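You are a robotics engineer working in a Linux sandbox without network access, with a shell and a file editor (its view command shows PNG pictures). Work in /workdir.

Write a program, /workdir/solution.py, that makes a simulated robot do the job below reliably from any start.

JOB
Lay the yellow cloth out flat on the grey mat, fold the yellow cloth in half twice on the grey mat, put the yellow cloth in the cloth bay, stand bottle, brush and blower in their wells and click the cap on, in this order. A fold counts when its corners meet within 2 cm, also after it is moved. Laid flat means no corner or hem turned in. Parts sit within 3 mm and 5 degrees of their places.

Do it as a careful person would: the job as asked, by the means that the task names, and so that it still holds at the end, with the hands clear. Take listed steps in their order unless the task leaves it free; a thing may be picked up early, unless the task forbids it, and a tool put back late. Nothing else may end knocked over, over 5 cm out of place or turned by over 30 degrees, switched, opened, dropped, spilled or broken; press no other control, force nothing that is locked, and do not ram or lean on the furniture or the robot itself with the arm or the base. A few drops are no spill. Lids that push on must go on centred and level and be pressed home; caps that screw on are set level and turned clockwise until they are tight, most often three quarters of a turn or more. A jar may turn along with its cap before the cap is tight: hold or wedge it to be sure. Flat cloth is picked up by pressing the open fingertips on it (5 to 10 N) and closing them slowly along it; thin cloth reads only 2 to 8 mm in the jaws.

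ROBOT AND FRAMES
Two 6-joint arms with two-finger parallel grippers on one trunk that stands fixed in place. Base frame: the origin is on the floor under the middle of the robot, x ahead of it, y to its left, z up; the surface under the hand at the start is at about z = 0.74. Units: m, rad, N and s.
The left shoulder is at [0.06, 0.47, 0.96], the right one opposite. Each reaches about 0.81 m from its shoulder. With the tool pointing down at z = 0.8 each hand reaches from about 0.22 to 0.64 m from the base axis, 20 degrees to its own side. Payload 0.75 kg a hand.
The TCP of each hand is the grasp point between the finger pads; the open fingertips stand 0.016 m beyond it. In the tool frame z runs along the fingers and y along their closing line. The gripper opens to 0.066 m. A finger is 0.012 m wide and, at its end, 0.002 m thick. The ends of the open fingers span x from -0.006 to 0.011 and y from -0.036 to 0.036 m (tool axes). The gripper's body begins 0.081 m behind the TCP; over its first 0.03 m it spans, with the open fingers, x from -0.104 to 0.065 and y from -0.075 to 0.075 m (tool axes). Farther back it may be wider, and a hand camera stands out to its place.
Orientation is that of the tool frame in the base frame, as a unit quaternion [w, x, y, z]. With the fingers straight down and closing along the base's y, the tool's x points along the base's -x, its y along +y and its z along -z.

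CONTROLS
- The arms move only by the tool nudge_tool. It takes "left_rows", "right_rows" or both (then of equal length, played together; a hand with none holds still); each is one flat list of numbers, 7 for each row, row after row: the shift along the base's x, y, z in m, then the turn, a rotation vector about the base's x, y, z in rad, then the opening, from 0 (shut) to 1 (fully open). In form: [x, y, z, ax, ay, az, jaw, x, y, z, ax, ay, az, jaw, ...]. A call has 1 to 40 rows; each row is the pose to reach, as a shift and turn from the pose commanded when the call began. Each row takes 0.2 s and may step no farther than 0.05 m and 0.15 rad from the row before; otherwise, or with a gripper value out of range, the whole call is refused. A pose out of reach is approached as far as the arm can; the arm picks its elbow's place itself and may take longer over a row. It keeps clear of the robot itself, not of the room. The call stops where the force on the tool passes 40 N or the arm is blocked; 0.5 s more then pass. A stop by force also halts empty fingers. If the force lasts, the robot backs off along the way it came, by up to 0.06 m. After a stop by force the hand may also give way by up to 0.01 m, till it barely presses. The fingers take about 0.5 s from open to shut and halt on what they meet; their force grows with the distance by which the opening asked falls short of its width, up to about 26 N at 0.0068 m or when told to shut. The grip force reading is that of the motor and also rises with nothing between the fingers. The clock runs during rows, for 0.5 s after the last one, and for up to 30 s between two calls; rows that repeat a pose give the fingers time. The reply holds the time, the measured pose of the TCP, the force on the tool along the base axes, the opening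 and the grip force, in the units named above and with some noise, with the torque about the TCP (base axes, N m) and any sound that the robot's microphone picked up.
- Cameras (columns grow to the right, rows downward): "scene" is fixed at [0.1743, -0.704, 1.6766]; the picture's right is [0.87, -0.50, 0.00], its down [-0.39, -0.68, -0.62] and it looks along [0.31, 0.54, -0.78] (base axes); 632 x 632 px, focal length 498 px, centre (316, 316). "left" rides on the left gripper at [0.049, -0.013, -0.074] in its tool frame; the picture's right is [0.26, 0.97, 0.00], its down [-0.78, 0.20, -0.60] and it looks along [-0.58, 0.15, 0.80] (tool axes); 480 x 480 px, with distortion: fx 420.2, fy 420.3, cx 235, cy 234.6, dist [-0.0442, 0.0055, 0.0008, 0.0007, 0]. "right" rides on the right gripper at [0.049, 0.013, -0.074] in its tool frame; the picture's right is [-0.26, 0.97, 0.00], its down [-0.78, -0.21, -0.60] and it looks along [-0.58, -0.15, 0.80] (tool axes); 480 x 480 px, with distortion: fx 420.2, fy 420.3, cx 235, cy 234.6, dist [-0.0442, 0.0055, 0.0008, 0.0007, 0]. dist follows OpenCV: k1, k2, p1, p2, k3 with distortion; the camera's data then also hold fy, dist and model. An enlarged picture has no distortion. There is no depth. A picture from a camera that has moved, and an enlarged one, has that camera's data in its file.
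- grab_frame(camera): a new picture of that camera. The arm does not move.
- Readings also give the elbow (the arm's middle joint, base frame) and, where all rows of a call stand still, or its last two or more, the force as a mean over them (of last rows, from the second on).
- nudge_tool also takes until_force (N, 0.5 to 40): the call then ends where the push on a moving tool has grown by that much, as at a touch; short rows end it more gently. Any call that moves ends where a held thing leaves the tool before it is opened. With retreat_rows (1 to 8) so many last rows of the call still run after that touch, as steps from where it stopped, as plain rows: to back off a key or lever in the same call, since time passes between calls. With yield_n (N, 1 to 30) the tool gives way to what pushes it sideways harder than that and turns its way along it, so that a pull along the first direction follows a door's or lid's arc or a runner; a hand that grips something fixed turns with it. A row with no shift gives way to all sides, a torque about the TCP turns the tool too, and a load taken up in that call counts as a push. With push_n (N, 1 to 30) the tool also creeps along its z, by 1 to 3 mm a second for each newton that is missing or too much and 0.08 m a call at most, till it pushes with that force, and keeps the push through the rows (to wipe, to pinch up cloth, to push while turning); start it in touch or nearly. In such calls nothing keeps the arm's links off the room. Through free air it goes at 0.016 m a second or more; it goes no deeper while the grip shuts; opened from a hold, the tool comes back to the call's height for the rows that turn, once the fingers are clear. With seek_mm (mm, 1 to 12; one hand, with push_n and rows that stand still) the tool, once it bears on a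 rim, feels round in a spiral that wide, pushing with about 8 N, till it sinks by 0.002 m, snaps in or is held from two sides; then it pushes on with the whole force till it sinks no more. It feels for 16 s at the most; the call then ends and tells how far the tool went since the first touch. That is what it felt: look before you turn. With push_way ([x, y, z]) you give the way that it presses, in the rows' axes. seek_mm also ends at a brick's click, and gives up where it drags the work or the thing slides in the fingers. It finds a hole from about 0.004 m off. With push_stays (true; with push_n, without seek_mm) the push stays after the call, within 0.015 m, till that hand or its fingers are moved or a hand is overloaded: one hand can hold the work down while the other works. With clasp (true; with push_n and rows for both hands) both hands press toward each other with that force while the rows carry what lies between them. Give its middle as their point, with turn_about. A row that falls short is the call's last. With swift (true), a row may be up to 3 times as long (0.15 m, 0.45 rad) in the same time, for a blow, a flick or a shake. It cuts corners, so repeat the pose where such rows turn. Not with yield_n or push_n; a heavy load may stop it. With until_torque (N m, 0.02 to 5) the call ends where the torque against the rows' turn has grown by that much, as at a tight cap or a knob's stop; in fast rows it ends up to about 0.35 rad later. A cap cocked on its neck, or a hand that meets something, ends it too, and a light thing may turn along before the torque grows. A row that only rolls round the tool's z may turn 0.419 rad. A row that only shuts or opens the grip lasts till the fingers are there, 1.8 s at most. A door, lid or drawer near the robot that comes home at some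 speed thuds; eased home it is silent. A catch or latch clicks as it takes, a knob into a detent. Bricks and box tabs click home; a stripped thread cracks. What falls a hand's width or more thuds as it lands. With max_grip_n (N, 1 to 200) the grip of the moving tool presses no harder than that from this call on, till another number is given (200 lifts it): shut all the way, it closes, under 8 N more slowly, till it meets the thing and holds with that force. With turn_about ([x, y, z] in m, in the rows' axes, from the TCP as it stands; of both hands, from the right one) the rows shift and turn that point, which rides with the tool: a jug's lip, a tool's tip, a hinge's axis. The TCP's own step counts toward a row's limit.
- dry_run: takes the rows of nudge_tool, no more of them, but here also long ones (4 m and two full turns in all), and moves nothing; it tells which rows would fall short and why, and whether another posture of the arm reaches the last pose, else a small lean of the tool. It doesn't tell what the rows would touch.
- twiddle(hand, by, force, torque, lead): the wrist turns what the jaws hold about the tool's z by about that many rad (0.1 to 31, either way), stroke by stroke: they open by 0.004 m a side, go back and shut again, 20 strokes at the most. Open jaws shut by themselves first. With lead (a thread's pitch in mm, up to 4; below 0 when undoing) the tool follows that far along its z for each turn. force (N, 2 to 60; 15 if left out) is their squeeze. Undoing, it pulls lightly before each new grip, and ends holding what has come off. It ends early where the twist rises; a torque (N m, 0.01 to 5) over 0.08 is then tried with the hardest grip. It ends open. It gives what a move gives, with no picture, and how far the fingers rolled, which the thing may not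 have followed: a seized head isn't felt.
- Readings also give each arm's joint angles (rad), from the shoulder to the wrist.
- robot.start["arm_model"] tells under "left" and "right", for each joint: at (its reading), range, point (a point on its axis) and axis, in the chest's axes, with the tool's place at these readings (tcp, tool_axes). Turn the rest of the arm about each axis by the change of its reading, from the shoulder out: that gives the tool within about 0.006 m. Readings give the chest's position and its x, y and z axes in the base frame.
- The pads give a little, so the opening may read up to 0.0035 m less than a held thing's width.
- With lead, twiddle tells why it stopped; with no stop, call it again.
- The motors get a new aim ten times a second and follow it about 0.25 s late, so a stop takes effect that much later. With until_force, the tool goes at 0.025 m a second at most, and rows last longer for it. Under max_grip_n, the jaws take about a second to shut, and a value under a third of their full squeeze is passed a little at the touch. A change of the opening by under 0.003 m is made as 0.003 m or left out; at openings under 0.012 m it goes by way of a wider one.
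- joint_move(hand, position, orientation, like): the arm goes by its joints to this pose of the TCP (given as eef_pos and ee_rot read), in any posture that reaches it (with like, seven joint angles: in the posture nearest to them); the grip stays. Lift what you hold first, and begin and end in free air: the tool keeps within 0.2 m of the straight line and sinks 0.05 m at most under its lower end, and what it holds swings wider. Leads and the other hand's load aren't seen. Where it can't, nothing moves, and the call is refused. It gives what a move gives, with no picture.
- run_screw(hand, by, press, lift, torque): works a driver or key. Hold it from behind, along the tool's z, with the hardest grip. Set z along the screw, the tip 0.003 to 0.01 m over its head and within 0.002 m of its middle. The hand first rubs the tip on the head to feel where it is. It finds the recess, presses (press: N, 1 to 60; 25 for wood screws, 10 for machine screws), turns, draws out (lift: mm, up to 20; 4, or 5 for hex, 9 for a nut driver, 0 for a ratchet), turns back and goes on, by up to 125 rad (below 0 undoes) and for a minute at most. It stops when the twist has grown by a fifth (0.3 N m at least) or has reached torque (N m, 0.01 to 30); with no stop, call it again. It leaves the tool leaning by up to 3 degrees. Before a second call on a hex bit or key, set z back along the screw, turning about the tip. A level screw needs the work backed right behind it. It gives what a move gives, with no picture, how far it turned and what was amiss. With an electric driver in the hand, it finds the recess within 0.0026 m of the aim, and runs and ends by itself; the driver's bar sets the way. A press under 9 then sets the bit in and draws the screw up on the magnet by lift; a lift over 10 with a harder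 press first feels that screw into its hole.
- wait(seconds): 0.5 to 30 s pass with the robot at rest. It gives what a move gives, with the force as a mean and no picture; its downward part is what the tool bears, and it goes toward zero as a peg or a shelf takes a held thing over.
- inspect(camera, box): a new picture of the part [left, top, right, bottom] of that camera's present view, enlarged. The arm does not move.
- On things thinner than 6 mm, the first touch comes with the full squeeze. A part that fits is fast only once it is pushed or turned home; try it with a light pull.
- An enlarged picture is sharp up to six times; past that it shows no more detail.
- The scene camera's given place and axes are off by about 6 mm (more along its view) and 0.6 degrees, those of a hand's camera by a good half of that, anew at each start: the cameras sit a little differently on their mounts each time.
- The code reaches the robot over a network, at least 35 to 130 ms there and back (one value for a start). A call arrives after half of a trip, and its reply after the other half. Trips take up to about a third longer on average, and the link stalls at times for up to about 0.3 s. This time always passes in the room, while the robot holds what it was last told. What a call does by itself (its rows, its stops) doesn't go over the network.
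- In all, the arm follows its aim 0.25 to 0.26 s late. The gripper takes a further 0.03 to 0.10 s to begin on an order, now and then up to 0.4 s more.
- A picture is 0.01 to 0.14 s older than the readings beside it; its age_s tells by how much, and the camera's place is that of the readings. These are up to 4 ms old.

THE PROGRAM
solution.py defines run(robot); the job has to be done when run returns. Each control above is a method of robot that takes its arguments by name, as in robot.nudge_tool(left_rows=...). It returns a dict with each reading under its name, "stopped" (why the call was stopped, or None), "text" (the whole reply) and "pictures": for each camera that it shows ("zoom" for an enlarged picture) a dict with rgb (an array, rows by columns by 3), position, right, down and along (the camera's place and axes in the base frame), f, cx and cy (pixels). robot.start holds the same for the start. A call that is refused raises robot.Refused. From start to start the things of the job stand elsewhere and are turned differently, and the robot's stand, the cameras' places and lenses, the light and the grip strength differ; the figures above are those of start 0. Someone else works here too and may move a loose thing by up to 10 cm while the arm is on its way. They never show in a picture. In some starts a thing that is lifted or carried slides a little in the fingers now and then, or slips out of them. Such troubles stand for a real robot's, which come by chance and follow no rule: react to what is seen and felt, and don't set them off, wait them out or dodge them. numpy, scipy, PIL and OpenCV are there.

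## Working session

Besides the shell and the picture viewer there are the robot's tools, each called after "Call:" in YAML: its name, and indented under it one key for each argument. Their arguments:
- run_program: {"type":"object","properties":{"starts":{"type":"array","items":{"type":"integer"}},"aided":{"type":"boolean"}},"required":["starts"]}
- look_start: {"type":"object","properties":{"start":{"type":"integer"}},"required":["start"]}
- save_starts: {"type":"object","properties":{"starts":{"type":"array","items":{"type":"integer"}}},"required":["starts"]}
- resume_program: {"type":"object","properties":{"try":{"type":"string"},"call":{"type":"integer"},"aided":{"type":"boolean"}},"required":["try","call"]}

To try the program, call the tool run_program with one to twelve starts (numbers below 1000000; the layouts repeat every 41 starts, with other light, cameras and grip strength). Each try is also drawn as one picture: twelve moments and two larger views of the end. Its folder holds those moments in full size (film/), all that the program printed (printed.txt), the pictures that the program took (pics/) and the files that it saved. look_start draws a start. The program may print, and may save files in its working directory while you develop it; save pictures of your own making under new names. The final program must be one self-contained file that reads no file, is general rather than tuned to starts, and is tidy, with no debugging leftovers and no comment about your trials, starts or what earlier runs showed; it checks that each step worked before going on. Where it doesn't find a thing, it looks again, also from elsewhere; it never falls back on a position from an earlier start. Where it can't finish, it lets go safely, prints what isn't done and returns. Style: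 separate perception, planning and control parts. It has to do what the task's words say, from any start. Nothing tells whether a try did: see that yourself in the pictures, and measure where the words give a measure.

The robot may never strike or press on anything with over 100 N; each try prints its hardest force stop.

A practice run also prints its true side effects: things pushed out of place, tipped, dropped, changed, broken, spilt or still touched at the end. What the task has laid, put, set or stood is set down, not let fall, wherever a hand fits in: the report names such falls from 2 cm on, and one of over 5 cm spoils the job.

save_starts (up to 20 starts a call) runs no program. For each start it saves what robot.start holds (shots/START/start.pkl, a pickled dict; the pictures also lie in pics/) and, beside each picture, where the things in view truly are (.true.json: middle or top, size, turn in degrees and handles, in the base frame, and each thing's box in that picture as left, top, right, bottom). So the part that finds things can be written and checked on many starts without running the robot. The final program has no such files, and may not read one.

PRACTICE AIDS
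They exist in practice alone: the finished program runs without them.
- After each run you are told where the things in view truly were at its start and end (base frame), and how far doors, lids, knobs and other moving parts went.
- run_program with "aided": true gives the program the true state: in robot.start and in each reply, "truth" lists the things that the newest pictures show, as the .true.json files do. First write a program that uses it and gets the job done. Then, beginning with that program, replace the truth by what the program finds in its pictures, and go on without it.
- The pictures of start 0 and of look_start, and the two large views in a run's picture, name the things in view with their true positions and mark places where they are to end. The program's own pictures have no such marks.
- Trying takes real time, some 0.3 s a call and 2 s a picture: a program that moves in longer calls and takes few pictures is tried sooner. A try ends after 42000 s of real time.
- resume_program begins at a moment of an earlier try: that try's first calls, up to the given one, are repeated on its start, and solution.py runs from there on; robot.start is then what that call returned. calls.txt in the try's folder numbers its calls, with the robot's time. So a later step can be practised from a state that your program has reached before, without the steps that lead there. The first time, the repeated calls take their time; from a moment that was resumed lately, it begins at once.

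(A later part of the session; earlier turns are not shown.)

```bash
cd /workdir; cat src/l_plan_parts.py; sed -n 1,155p src/k_plan.py
```

```text
# ======================================================================================================
# Planning: moving the parts
# ======================================================================================================
# How far from its foot a part is gripped: from straight over its top, and from the side.
GRIP_HEIGHTS = {"bottle": (0.034, 0.042), "brush": (0.03, 0.036), "blower": (0.03, 0.03), "cap": (0.008, 0.015)}
# Lower than this over its seat, a part has passed the rim of its well, and the cap the bottle's collar.
PAST_THE_RIM = {"bottle": 0.012, "brush": 0.012, "blower": 0.012, "cap": 0.008}
LIFT = 0.04  # from where a part is let down
CARRY = 0.072  # how high it travels: clear of the case even if it slides down in the fingers
SPINS = np.arange(0, 2 * np.pi, np.pi / 12)


class Grip:
    """The right hand's fingers on both sides of a part. They point to its foot, but for `pitch` from the direction `side`."""

    def __init__(self, part, side, pitch, flip=1):
        along, across = -np.cos(pitch) * part.axis - np.sin(pitch) * side, flip * np.cross(part.axis, side)
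        turn = np.column_stack([np.cross(across, along), across, along])
        self.part, self.side, self.pitch, self.flip = part, side, pitch, flip
        self.opening = 2 * part.radius + 0.016
        point = part.pose([0, 0, GRIP_HEIGHTS[part.name][pitch > 0]])
        room_below = point[2] - part.bottom - 0.0015 - np.abs(turn[2, :2]) @ [0.0055, self.opening / 2]
        self.depth = min(0.018, room_below / -along[2]) if pitch > 0 else 0.0  # of the fingertips beyond the part's axis
        self.pose = Pose(point + self.depth * along - turn @ TIP, turn)
        self.reach = 0.055 if pitch > 0 else part.length - GRIP_HEIGHTS[part.name][0] + 0.015  # from where it is approached

    def backed(self, pose):
        return pose.shifted(-self.reach * pose.r[:, 2])

    def on(self, part):
        """The same grip on the part as it is now seen."""
        return Grip(part, unit(self.side - (self.side @ part.axis) * part.axis), self.pitch, self.flip)

    def cost(self, room, pose, joints):
        """How awkward it is to take hold or to let go with the tool there; None if it cannot be done."""
        skip = (self.part.name,)
        q = room.admits("right", pose, self.opening, 0.002, joints, skip=skip)
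        if q is None or any(room.admits("right", other, self.opening, 0.003, joints, skip=skip) is None
                            for other in (self.backed(pose), pose.towards(self.backed(pose), 0.5), pose.shifted(CARRY * UP))):
            return None
        tight = max(0, 1 - room.clearance("right", q, self.opening, skip) / 0.012)
        return 2 * tight + 0.15 * abs(q[3]) + 0.1 * abs(q[5]) + 2 * max(0, abs(q[5]) - 2.3, abs(q[3]) - 2.0) + 2 * max(0, 0.6 - q[4])


def grips_on(part, attitude, pitch):
    """The grips with which a part can be brought to stand ("up") or to lie ("down"); `pitch` is for one that stands."""
    if part.upright:
        return [Grip(part, heading(spin), pitch, flip) for spin in SPINS for flip in ((1, -1) if pitch else (1,))]
    if part.lying:
        sides = [rot_exp(roll * part.axis) @ unit(UP - part.axis[2] * part.axis) for roll in (0, 0.15, -0.15, 0.3, -0.3)]
        pitches = (0.8, 0.65, 0.95) if attitude == "up" else (1.57, 1.3, 1.85, 2.1)
        return [grip for how in product(sides, pitches, (1, -1)) for grip in [Grip(part, *how)] if grip.depth > 0.005]
    return [Grip(part, heading(spin), 2.35, flip) for spin in SPINS[::2] for flip in (1, -1)] if attitude == "down" else []


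def aligned(tool, held, place):
    """The tool's pose, turned as little as can be, that brings a part held at `held` (tool frame) to a place."""
    now = tool @ held
    swing = np.cross(now.r[:, 2], place.axis)
    turn = rot_exp(unit(swing) * np.arctan2(norm(swing), now.r[:, 2] @ place.axis)) @ now.r
    return Pose(place.pose.p, turn) @ held.inv()


def plan_move(room, joints, part, places, pitch=0.0):
    """The best grip, and the place (the first that will do) with the tool's pose there; or None."""
    grips = grips_on(part, "up" if places[0].upright else "down", pitch) if places else []
    grips = [(cost + abs(grip.pitch - grips[0].pitch) + 4 * abs(grip.pose.r[2, 1]), grip)
             for grip in grips for cost in [grip.cost(room, grip.pose, joints)] if cost is not None]
    for place in places:
        options = []
        for cost, grip in sorted(grips, key=lambda option: option[0])[:6 if pitch else 1 if part.upright else 3]:
            for side in map(heading, SPINS) if place.upright else [UP]:
                turn = Grip(place, side, grip.pitch, grip.flip).pose.r
                pose = Pose(place.pose.p - turn @ grip.pose.inv()(part.pose.p), turn)
                more = grip.cost(room, pose, joints)
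                if more is not None:
                    options.append((cost + more + 0.1 * grip.pose.gap(pose)[1], grip, place, pose))
        if options:
            return min(options, key=lambda option: option[0])[1:]
    return plan_move(room, joints, part, places, 0.3) if part.upright and not pitch else None


def in_the_way(room, part):
    """Whether a part is where the cloth, or a hand that holds it, has to go."""
    points = part.pose(part.hull())
    margin = 0.08 if points[:, 2].max() > TABLE + 0.05 else 0.015
    return bool(box_distance(room.calibration.mat.inv()(points), (-MAT_HALF, MAT_HALF) * 2, 1.0).min() < margin
                or box_distance(room.case.inv()(points), (-0.1, 0.16, -0.1, 0.2), 1.0).min() < 0)


def parking_places(room, part, sights, yaws=(None,)):
    """Bare places beside the case for a part to stand at, or to lie at with these bearings; the best first."""
    case, options = room.case, []
    spots = [(-0.143, y) for y in np.arange(-0.105, 0.05, 0.015)] if yaws == (None,) else []
    for x, y in spots + list(product(np.arange(-0.16, 0.0, 0.025), (-0.175, -0.2, -0.225))):
        for yaw in yaws:
            place = Part.resting(part.name, case, case([x, y, 0]), yaw)
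            points = place.pose(place.hull())
            gap = min([other.distance(points).min() for other in room.parts.values() if other.name != part.name] + [0.05])
            on_board = place.bottom > TABLE + 0.004
            ground = at_height(np.vstack([points, circle(*place.middle[:2], 0.025, 0, 12)[:0 if on_board else 12]]), place.bottom)
            if (gap > 0.02 and not in_the_way(room, place) and is_bare(sights, ground)
                    and (on_board or box_distance(case.inv()(points), BOARD_BOX, 1.0).min() > 0.008)):
                options.append((0.3 * norm(place.middle - part.middle) - 3 * gap + max(0, x + 0.11) + 2 * max(0, 0.3 - place.middle[0]), place))
    return [place for _, place in sorted(options, key=lambda option: option[0])]


def seat_of(room, name):
    """The part as it sits when the job is done."""
    x, y, _ = WELLS["bottle" if name == "cap" else name]
    return Part(name, Pose(room.case([x, y, BAY_FLOOR + (CAP_SEAT if name == "cap" else 0)]), np.eye(3)))
# ======================================================================================================
# Planning: the room and paths through it
# ======================================================================================================
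ARM_GAP = 0.03
LEAST_WRIST_BEND = 0.3  # nearer to straight, the wrist would have to spin
LEVEL = np.zeros(3)
AHEAD, LEFTWARD = heading(0), heading(np.pi / 2)


def finger_points(opening):
    """Points on the edges of both fingers, in the tool frame."""
    tip = np.array([[-0.001, 0, 0.0155], [0.010, 0, 0.0155], [0.010, 0.003, 0.0155], [-0.001, 0.003, 0.0155]])
    root = np.array([[-0.022, 0.005, -0.046], [0.022, 0.005, -0.046], [0.022, 0.027, -0.046], [-0.022, 0.027, -0.046]])
    edges = np.linspace(tip, root, 7)
    points = np.vstack([edges.reshape(-1, 3), (edges[:, 2] + edges[:, 3]) / 2]) + [0, opening / 2, 0]
    return np.vstack([points, points * [1, -1, 1]])


class Room:
    """What the arms must keep clear of: the table, the platform, the case, the leaflet and the loose parts."""

    def __init__(self, calibration):
        self.calibration = calibration
        self.parts, self.bay_filled = {}, False
        self.pushed_case = None  # the case's frame, once it has been touched
        self.leaflet, self.leaflet_half = calibration.mat @ Pose([MAT_HALF - 0.075, 0, 0], np.eye(3)), 0.36

    @property
    def case(self):
        return self.pushed_case or self.calibration.case

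    def on_table(self, point):
        """Whether a point is over the part of the table that the job's things can be on."""
        x, y, _ = self.calibration.case.inv()(point)
        before_leaflet = self.leaflet.inv()(point)[0] < 0 or abs(self.leaflet.inv()(point)[1]) > self.leaflet_half
        return bool(-0.225 < x < 0.32 and -0.36 < y < 0.8 and before_leaflet)

    def distance(self, points, skip=()):
        """How far points are from all but the table."""
        in_case, (x, y, z) = self.case.inv()(points), self.leaflet.inv()(points).T
        before = (z - TABLE) * np.sin(LEAFLET_LEAN) - x * np.cos(LEAFLET_LEAN)
        gaps = [np.maximum(before, np.maximum(z - LEAFLET_TOP, np.abs(y) - self.leaflet_half))]
        if "case" not in skip:
            to_wall = BAY_HALF - np.abs(in_case[:, :2]).max(1)
            outside = np.minimum(box_distance(in_case, CASE_BOX, CASE_TOP), box_distance(in_case, BOARD_BOX, BOARD_TOP))
            gaps.append(np.where((to_wall > 0) & (not self.bay_filled), np.hypot(to_wall, np.maximum(z - CASE_TOP, 0)), outside))
        gaps += [part.distance(points) for name, part in self.parts.items() if name not in skip]
        return np.min(gaps, 0)

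    def clearance(self, hand, q, opening=JAW_SPAN, skip=(), load=None):
        """The arm's least gap to the room; its fingers may touch the table. `load`: balls in the tool frame."""
        arm = self.calibration.arm[hand]
        tool = arm.tool(q)
        centres, radii = (column[FINGER_BALLS:-10] for column in robot_balls(arm, q))
        gaps = [np.minimum(self.distance(centres, skip), centres[:, 2] - TABLE) - radii,
                box_distance(centres, (-1, PLATFORM_FRONT - 0.03, -1, 1), PLATFORM_TOP) - radii,
                self.distance(tool(finger_points(opening)), skip)]
        if load is not None:
            gaps.append(self.distance(tool(load[:, :3]), skip) - load[:, 3])
        return min(gap.min() for gap in gaps)

    def arms_apart(self, joints):
        (a, a_radii), (b, b_radii) = (robot_balls(self.calibration.arm[hand], joints[hand]) for hand in HANDS)
        return (norm(a[:, None] - b[None]) - a_radii[:, None] - b_radii[None]).min()

    def admits(self, hand, pose, opening, margin=0.01, joints=None, **options):
        """The joint readings for a pose that is well within reach and clear, also of the other arm's `joints`."""
        arm = self.calibration.arm[hand]
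        q = arm.joints(pose)
        farther = pose.shifted(0.016 * unit(at_height(pose.p - SHOULDER[hand], 0)))
        if q is None or q[4] < LEAST_WRIST_BEND or arm.joints(farther) is None:
            return None
        if joints is not None and self.arms_apart({**joints, hand: q}) < ARM_GAP:
            return None
        return q if self.clearance(hand, q, opening, **options) >= margin else None


def straight_path(arm, q, poses, counts=None):
    """Joint readings that take the tool from q along straight lines through the poses, or None."""
    path, last = [q], arm.tool(q)
    for k, pose in enumerate(poses):
        count = counts[k] if counts else steps_between(last, pose)
        for t in np.arange(1, count + 1) / count:
            q = arm.joints(last.towards(pose, t), path[-1])
            if q is None or np.abs(q - path[-1]).max() > 0.6:
                return None
            path.append(q)
        last = pose


def steps_between(a, b):
    shift, turn = a.gap(b)
    return int(max(shift / 0.015, turn / 0.06)) + 1


def joint_path(q, goal):
    return np.linspace(q, goal, int(np.abs(goal - q).max() / 0.04) + 2)


def stretch_paths(paths):
    """Resample the hands' paths to one length."""
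    count = max(len(path) for path in paths.values())
    return {hand: resample(path, np.linspace(0, len(path) - 1, count)) for hand, path in paths.items()}


def resample(path, places):
    return np.column_stack([np.interp(places, np.arange(len(path)), column) for column in np.transpose(path)])


def free_paths(room, hand, q, goal, opening, load=None):
    """Paths from q to the goal's joints that keep clear of the room, the shortest first."""
    arm = room.calibration.arm[hand]
    ends = [room.clearance(hand, end, opening, load=load) for end in (q, goal)]
    low = min(arm.tool(end).p[2] for end in (q, goal))
    for height in (0.0, 0.87, 0.93, 1.0, 1.07, 1.14):
        legs = []
        for end in (q, goal):
            pose = arm.tool(end)
            inward = unit(at_height(SHOULDER[hand] - pose.p, 0)) * max(0, height - pose.p[2])
            options = (straight_path(arm, end, [Pose(at_height(pose.p + share * inward, max(pose.p[2], height)), pose.r)])
                       for share in (0, 0.3, 0.7))
            legs.append(next((leg for leg in options if leg is not None), None))
        if legs[0] is None or legs[1] is None:
            continue
        across = joint_path(legs[0][-1], legs[1][-1])
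        tight = [(legs[0], min(ends[0], 0.02) - 0.004), (across, min(*ends, 0.035) - 0.003),
                 (legs[1], min(ends[1], 0.02) - 0.004)]
        if (all(room.clearance(hand, step, opening, load=load) >= margin for leg, margin in tight for step in leg)
                and all(arm.tool(step).p[2] >= max(min(low, 0.9) - 0.01, 0.83) for step in across)):
            yield np.vstack([legs[0], across[1:], legs[1][-2::-1]])


def looking_pose(hand, target, turn, distance):
    """The tool pose with this turn whose camera has the target in the free middle of its picture."""
    mount = CAMERA_MOUNT[hand]
    sight = turn @ mount.r @ unit([-0.03 * SIDE[hand], -0.14, 1])
    return Pose(target - distance * sight - turn @ mount.p, turn)


def plan_view(room, hand, target, distance, joints=None, swing=0.0, tilt=-0.3, roll=0.0, load=None):
    """Joint readings from which the hand's camera sees the target, as nearly as asked as the arm can; or None."""
    options = sorted(((abs(more) + 0.6 * abs(turn) + 5 * nearer, more, turn, nearer) for nearer in (0, 0.06, 0.12)
                      for more in (0, -0.15, 0.15, 0.3, 0.45, 0.6, 0.8, 1.0) for turn in (0, 0.4, -0.4, 0.9, -0.9)))
    for _, more, turn, nearer in options:
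        facing = bearing(target - SHOULDER[hand]) + swing + turn
        pose = looking_pose(hand, target, tool_turn(facing, tilt + more, roll), max(distance - nearer, 0.17))
        q = room.admits(hand, pose, JAW_SPAN, 0.035, joints, load=load)
        if q is not None and pose.p[2] > TABLE + 0.06:
            return q
    return None


def resting_joints(room, hand):
    return room.calibration.arm[hand].joints(Pose([0.36, -0.42 * SIDE[hand], 1.07], tool_turn(0.0)))
```

```bash
cd /workdir; cat src/o_parts.py src/p_survey.py
```

```text
# ======================================================================================================
# Control: the parts
# ======================================================================================================
class PartWork:
    """Finds the parts, moves them out of the cloth's way, and seats them; all with the right hand."""
    SQUEEZE = {"bottle": 16, "brush": 14, "blower": 7, "cap": 14}
    # Where a missing part is looked for: x and y in the case's frame, and the swing of the view.
    SEARCH = [(-0.13, -0.12, -0.9), (-0.13, 0.1, 0.9), (-0.14, 0.0, 0.0), (0.05, 0.0, 0.0), (0.0, 0.25, 0.3), (0.0, -0.22, -0.3),
              (0.2, 0.0, 0.0), (-0.1, 0.4, 0.5)]

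    def __init__(self, rig, views):
        self.rig, self.room, self.calibration = rig, rig.room, rig.calibration
        self.held = None  # the pose of the part in the hand, in the tool's frame
        self.seated = []
        self.heard_before = 0  # how many sounds had been heard before a part was last taken
        self.overview = [Sight(view, self.calibration) for view in views if view.camera == "right"][:4]
        for name in ("blower", "bottle", "brush", "cap"):
            part = locate_part(name, self.overview, self.room)
            if part is not None:
                self.room.parts[name] = part
                for sight in self.overview:
                    sight.hide(part)

    # ------------------------------------------------------------------------------------------ looking
    def sights(self, views, name):
        return [Sight(view, self.calibration, [part for part in self.room.parts.values() if part.name != name]) for view in views]

    def look_at(self, name, target, distance, **how):
        return self.sights(self.rig.sight({"right": target}, distance, **how), name)

    def search(self, name):
        """Look for a part where it last was, then all round the case."""
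        last = self.room.parts.get(name)
        looks = [(self.calibration.case([x, y, TABLE]), swing) for x, y, swing in self.SEARCH]
        for target, swing in ([] if last is None else [(at_height(last.middle, TABLE), 0.0)]) + looks:
            sights = self.look_at(name, target, 0.34, swing=swing, tilt=-0.2)
            part = locate_part(name, sights, self.room) if sights else None
            if part is not None:
                self.room.parts[name] = part
                return part
        self.room.parts.pop(name, None)
        raise Failed(f"the {name} is not to be seen")

    def examine(self, name):
        """The part as a close look shows it; the cap's open end is told from its darkness."""
        part = self.room.parts.get(name) or self.search(name)
        for _ in range(3):
            swings = [0.0]
            if name == "cap" and part.lying:
                swings = [wrap(bearing(way * part.axis) - bearing(part.middle - SHOULDER["right"])) for way in (1, -1)]
            sights = [sight for swing in swings for sight in
                      self.look_at(name, part.middle, 0.2, swing=np.clip(swing, -2.5, 2.5), tilt=0.15 if len(swings) > 1 else -0.2)]
            seen = locate_part(name, sights, self.room, part) if sights else part
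            if seen is not None and (norm(seen.middle - part.middle) < 0.03 or name != "cap"):
                self.room.parts[name] = right_way_round(sights, seen, self.room.case) if name == "cap" else seen
                return self.room.parts[name]
            part = self.room.parts[name] = seen or self.search(name)
        raise Failed(f"the {name} does not stay in its place")

    # ------------------------------------------------------------------------------------------- moving
    def go_over(self, pose, **options):
        self.rig.travel({"right": self.rig.arm("right").joints(pose)}, hold=1, **options)

    def holds(self, part):
        give = 0.014 if part.name == "blower" else 0.004
        return 2 * part.radii[1] - give < self.rig.opening["right"] < 2 * part.radii[1] + 0.003

    def pick(self, grip):
        """Look once more from over the part, take it and lift it."""
        rig, name = self.rig, grip.part.name
        self.go_over(grip.backed(grip.pose), jaws={"right": grip.opening / JAW_SPAN})
        part = follow_part(self.sights([rig.learn("right")], name), grip.part)
        if part is None:
            raise Failed(f"the {name} is no longer there")
        self.room.parts[name], grip = part, grip.on(part)
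        rig.settle({"right": grip.backed(grip.pose)}, 0.003, 1)
        near = grip.pose.shifted(-0.004 * grip.pose.r[:, 2])
        stopped = rig.glide({"right": [near]}, 0.07)
        if stopped or rig.tool("right").gap(near)[0] > 0.007:
            rig.glide({"right": [grip.backed(grip.pose)]}, 0.07)
            raise Failed(f"something is in the way of the fingers at the {name}")
        rig.settle({"right": grip.pose}, 0.001, 2)
        rig.grip({"right": 0.0}, 1, max_grip_n=self.SQUEEZE[name])
        tool = rig.tool("right")
        held = tool.inv() @ part.pose
        planned = grip.pose.inv() @ part.pose
        self.held = Pose([held.p[0], 0.0, held.p[2]], planned.r)
        if not self.holds(part):
            self.let_go(grip)
            raise Failed(f"the grip missed the {name}")
        del self.room.parts[name]
        self.look_in_hand(part, False)
        rig.load["right"] = np.column_stack([self.held(part.hull()), np.zeros(len(part.hull()))])
        rig.glide({"right": [tool.shifted((BAY_FLOOR + CARRY - part.bottom) * UP)]}, 0.08)

    def look_in_hand(self, part, lifted=True):
        """Measure how the part sits in the fingers and, over the wells, where the case is."""
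        if not self.holds(part):
            raise Failed(f"the {part.name} has slipped out")
        tool = self.rig.tool("right")
        part, (sight,) = Part(part.name, tool @ self.held), self.sights([self.rig.look("right")], part.name)
        if self.room.pushed_case and norm(self.room.case.inv()(part.middle)[:2] - [0.128, 0]) < 0.08:
            sight.hide(part)
            self.room.pushed_case = follow_case(sight, self.room.case) or self.room.case
        self.held = tool.inv() @ held_part(sight, part, tool, lifted).pose

    def let_go(self, grip):
        rig = self.rig
        self.room.parts[grip.part.name] = Part(grip.part.name, rig.tool("right") @ self.held)
        self.held = rig.load["right"] = None
        rig.grip({"right": grip.opening / JAW_SPAN}, 2, max_grip_n=200)
        rig.withdraw(["right"], grip.reach)

    def move(self, part, places):
        """Take a part to the first of the places that the arm can; a seat is felt into."""
        rig = self.rig
        plan = plan_move(self.room, rig.joints, part, places)
        if plan is None:
            return None
        grip, place, pose = plan
        self.pick(grip)
        try:
            self.go_over(aligned(pose, self.held, place).shifted(CARRY * UP), speed=0.15)
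            self.look_in_hand(part)
            rig.glide({"right": [aligned(pose, self.held, place).shifted(LIFT * UP)]}, 0.08)
            self.look_in_hand(part)
            self.lower(place, pose)
        except Failed:
            self.set_aside(grip)
            raise
        self.let_go(grip)
        return place

    def lower(self, place, pose):
        rig = self.rig
        if place.bottom > BOARD_TOP + 0.002:
            return self.sink(place.name, pose)
        pose = aligned(pose, self.held, place)
        rig.glide({"right": [pose.shifted(0.006 * UP)]}, 0.06)
        rig.settle({"right": pose.shifted(0.004 * UP)}, 0.002, 1)
        rig.glide({"right": [pose.shifted(-0.002 * UP)]}, 0.025)

    def descend(self, pose):
        """Go down to a pose in steps, each aimed anew, or until the part bears. The fingers stay over the wells."""
        rig, friction = self.rig, 3.0
        bottom = max(pose.p[2] - 0.002, CASE_TOP + 0.003 - (pose.r @ TIP)[2])
        for step in range(12):
            height, push = rig.tool("right").p[2], rig.force["right"][2]
            if height < bottom + 0.003 or push > friction + 3.5 and step:
                break
            friction = np.clip(push, friction, 6.5) if step < 3 else friction
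            rig.glide({"right": [Pose(at_height(pose.p, max(bottom, height - (0.005 if step < 5 else 0.008))), pose.r)]}, 0.03)

    def sink(self, name, pose):
        """Lower the held part into its well, or the cap over the nozzle; where it lands on the rim, look and try again."""
        for x, y in 0.0017 * np.array([(0, 0), (0, 0), (1, 0), (-1, 0), (0, 1), (0, -1)]):
            seat = seat_of(self.room, name)
            self.descend(aligned(pose, self.held, seat).shifted([x, y, 0]))
            self.look_in_hand(seat)
            if (self.rig.tool("right") @ self.held).p[2] < seat.pose.p[2] + PAST_THE_RIM[name]:
                return
            self.rig.glide({"right": [aligned(pose, self.held, seat).shifted((LIFT + 0.005) * UP)]}, 0.04)
            self.look_in_hand(seat)
        raise Failed(f"the {name} does not go in")

    def set_aside(self, grip):
        """After a failure: set what is still in the fingers down at a bare place, and let go."""
        rig, part = self.rig, grip.part
        if rig.opening["right"] > 0.003:
            tool = rig.tool("right")
            now = Part(part.name, tool @ self.held)
            rig.glide({"right": [tool.shifted(max(0.002, BAY_FLOOR + CARRY - now.bottom) * UP)]}, 0.06)
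            yaws = (None,) if abs(now.axis[2]) > 0.7 else (bearing(now.axis),)
            poses = [aligned(tool, self.held, place) for place in parking_places(self.room, part, self.overview, yaws)]
            pose = next((pose for pose in poses if grip.cost(self.room, pose, rig.joints) is not None), grip.pose)
            self.go_over(pose.shifted(CARRY * UP), speed=0.15)
            rig.glide({"right": [pose.shifted(-0.002 * UP)]}, 0.05)
            self.let_go(grip)
        else:
            self.held = rig.load["right"] = None
            rig.grip({"right": 1.0}, 1, max_grip_n=200)

    # --------------------------------------------------------------------------------------------- steps
    def park(self, part):
        """Stand a part at a bare place; if no grip allows that, lay it down so that one will."""
        yaws = tuple(bearing(self.calibration.case.r[:, 0]) + np.array([0.5, -0.5, 0.25, -0.25, 0.0]) * np.pi)
        if not (self.move(part, parking_places(self.room, part, self.overview)[:8])
                or self.move(part, parking_places(self.room, part, self.overview, yaws)[:20])):
            raise Failed(f"the {part.name} is out of reach")

    def clear_the_way(self):
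        for name in PROFILES:
            for _ in range(5):
                try:
                    if not in_the_way(self.room, self.room.parts.get(name) or self.search(name)):
                        break
                    part = self.examine(name)
                    if in_the_way(self.room, part):
                        self.park(part)
                except Failed as trouble:
                    print("clearing the way:", trouble)

    def press_cap(self, turn, push):
        """Press on the cap with the shut fingertips. Gives whether it was heard to snap home."""
        rig, top = self.rig, seat_of(self.room, "cap").pose([0, 0, PROFILES["cap"][-1][0]])
        pose = Pose(top - turn @ TIP, turn)
        if rig.tool("right").gap(pose)[0] > 0.05:
            self.go_over(pose.shifted(0.04 * UP), jaws={"right": 0.0})
        else:
            rig.glide({"right": [pose.shifted(0.03 * UP)]}, 0.08)
        rig.glide({"right": [pose.shifted(0.02 * UP)]}, 0.04, jaws={"right": 0.0}, hold=2)
        rig.settle({"right": pose.shifted(0.012 * UP)}, 0.001, 3)
        rig.glide({"right": [pose.shifted(0.001 * UP)]}, 0.02)
        if rig.tool("right").p[2] > pose.p[2] + 0.0055:  # it sits cocked, and a light touch may right it
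            push = 6
        rig.grip({"right": 0.0}, 12, push_n=push, push_way=[0, 0, -1])
        rig.send({"right": [(height * UP, LEVEL, 0.0) for height in np.linspace(0.012, 0.03 + push / 1000, 5)]})
        return any("snap" in sound for sound in rig.sounds[self.heard_before:])

    def click_cap(self):
        """Press the cap until it snaps. Gives whether it is then seen on the bottle."""
        turn = self.rig.tool("right").r
        for push in (25, 30, 30, 30):
            snapped = self.press_cap(turn, push)
            if not self.sits("cap", 0.004 if snapped else 0.012):
                return False
            if snapped:
                return True
        print("the cap was not heard to click")
        return self.sits("cap")

    def sits(self, name, within=0.004):
        """Whether a look shows the part home in its seat."""
        seat = seat_of(self.room, name)
        sights = self.look_at(name, seat.middle, 0.2, tilt=0.25)
        case = sights and follow_case(sights[0], self.room.case, 0.008)
        if case:
            self.room.pushed_case = case
        else:
            self.find_case()
        seat = seat_of(self.room, name)
        seen = fit_edges(sights, seat, SEATED_PLAY) if sights and match(sights, seat) > 0.3 else None
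        return (seen is not None and norm(seen.middle - seat.middle) < within
                and sights[0].match(seen, KEY_COLOURS[name][:1])[0] > 0.25)

    def find_case(self):
        """Measure where the case is now; the parts in its wells go with it."""
        room = self.room
        last = room.pushed_case = room.case
        for distance, y, swing in ((0.3, 0.0, 0.0), (0.4, 0.0, -0.4), (0.4, 0.12, 0.0), (0.4, -0.12, 0.0)):
            for sight in self.look_at(None, last([0.128, y, CASE_TOP]), distance, tilt=0.0, swing=swing):
                case = locate_case(sight, last) or follow_case(sight, last, 0.01)
                if case:
                    room.pushed_case = case
                    room.parts.update({name: seat_of(room, name) for name in self.seated})
                    return
        raise Failed("the case is not to be seen")

    def seat(self, name):
        """Bring a part to its seat, by way of standing it up if need be."""
        troubled = False
        for _ in range(8):
            try:
                if troubled:
                    self.find_case()
                part = self.examine(name)
                if not part.upright:
                    self.park(part)
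                    continue
                self.heard_before = len(self.rig.sounds)
                if not self.move(part, [seat_of(self.room, name)]):
                    raise Failed(f"the {name} is out of reach")
                if self.click_cap() if name == "cap" else self.sits(name):
                    self.seated.append(name)
                    return
            except Failed as trouble:
                print(f"seating the {name}:", trouble)
                troubled = True
        raise Failed(f"the {name} is not in its place")
# ======================================================================================================
# Control: the first look round
# ======================================================================================================
# Looks as (x, y of the target, distance, swing, tilt, roll): the right hand's in the case's frame, the left's in the mat's.
SURVEY = [{"right": (-0.13, 0.0, 0.42, 0.0, -0.35, 0.0), "left": (0.0, 0.12, 0.42, 0.0, -0.3, 0.0)},
          {"right": (-0.12, -0.13, 0.38, -0.8, -0.15, 0.0)},
          {"right": (-0.12, 0.13, 0.38, 0.7, -0.15, 0.0), "left": (0.0, 0.1, 0.33, 0.5, 0.2, -0.5)},
          {"right": (0.05, 0.0, 0.3, -0.7, 0.0, -0.3), "left": (-0.05, 0.1, 0.3, -0.5, 0.1, 0.6)},
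          {"right": (0.0, 0.3, 0.3, 0.3, 0.2, -0.6), "left": (0.0, 0.2, 0.4, -0.2, -0.2, -0.3)}]


def survey(rig):
    """Find the mat, the case and the leaflet, and calibrate both arms. Gives the pictures taken."""
    views = [rig.view(camera, picture) for camera, picture in rig.robot.start["pictures"].items()]
    arms = {hand: rig.arm(hand) for hand in HANDS}
    places = find_fixtures(views, arms)
    for hand in HANDS:
        if rig.joints[hand][2] < 0.4:
            rig.bend(hand)
    for facing in (0.0, 0.6, -0.6):
        if places is None:
            rig.follow({hand: joint_path(rig.joints[hand], arms[hand].joints(Pose([0.36, -0.3 * SIDE[hand], 1.1], tool_turn(facing))))
                        for hand in HANDS}, hold=1)
            views += [rig.look(camera) for camera in ("scene",) + HANDS]
            places = find_fixtures(views, arms)
    if places is None:
        raise Failed("the mat and the case are not to be seen")
    calibration = rig.calibration = Calibration(*places)
    room = rig.room = Room(calibration)
    for view in sorted(views, key=lambda view: view.camera != "scene"):
        if view.camera in HANDS:
            calibration.add_fingers(view)
        calibration.add(view)
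    frames = {"right": "case", "left": "mat"}
    for looks in SURVEY:
        goals = {}
        for hand, (x, y, distance, *how) in looks.items():
            target = calibration.fixtures[frames[hand]]([x, y, TABLE])
            goal = plan_view(room, hand, target, distance, {**rig.joints, **goals} if goals else None, *how)
            goals.update({} if goal is None else {hand: goal})
        views += rig.look_from(goals)
    leaflet = find_leaflet(views, calibration)
    if leaflet is not None:
        room.leaflet, room.leaflet_half = leaflet, LEAFLET_HALF + 0.02
    for x, roll in ((0.33, 0.0), (0.5, 2.7)):  # the postures of the second fold
        holds = {hand: Hold([x, -0.07 - 0.13 * SIDE[hand], 0.93], -SIDE[hand] * roll, 0.75 * SIDE[hand] * LEFTWARD) for hand in HANDS}
        goals = {hand: room.admits(hand, hold.pose, JAW_SPAN, 0.03) for hand, hold in holds.items()}
        views += rig.look_from({hand: goal for hand, goal in goals.items() if goal is not None})
    for view in views:
        view.pose = calibration.camera_pose(view)
    calibration.grey = mat_grey(views, calibration)
    return views
```

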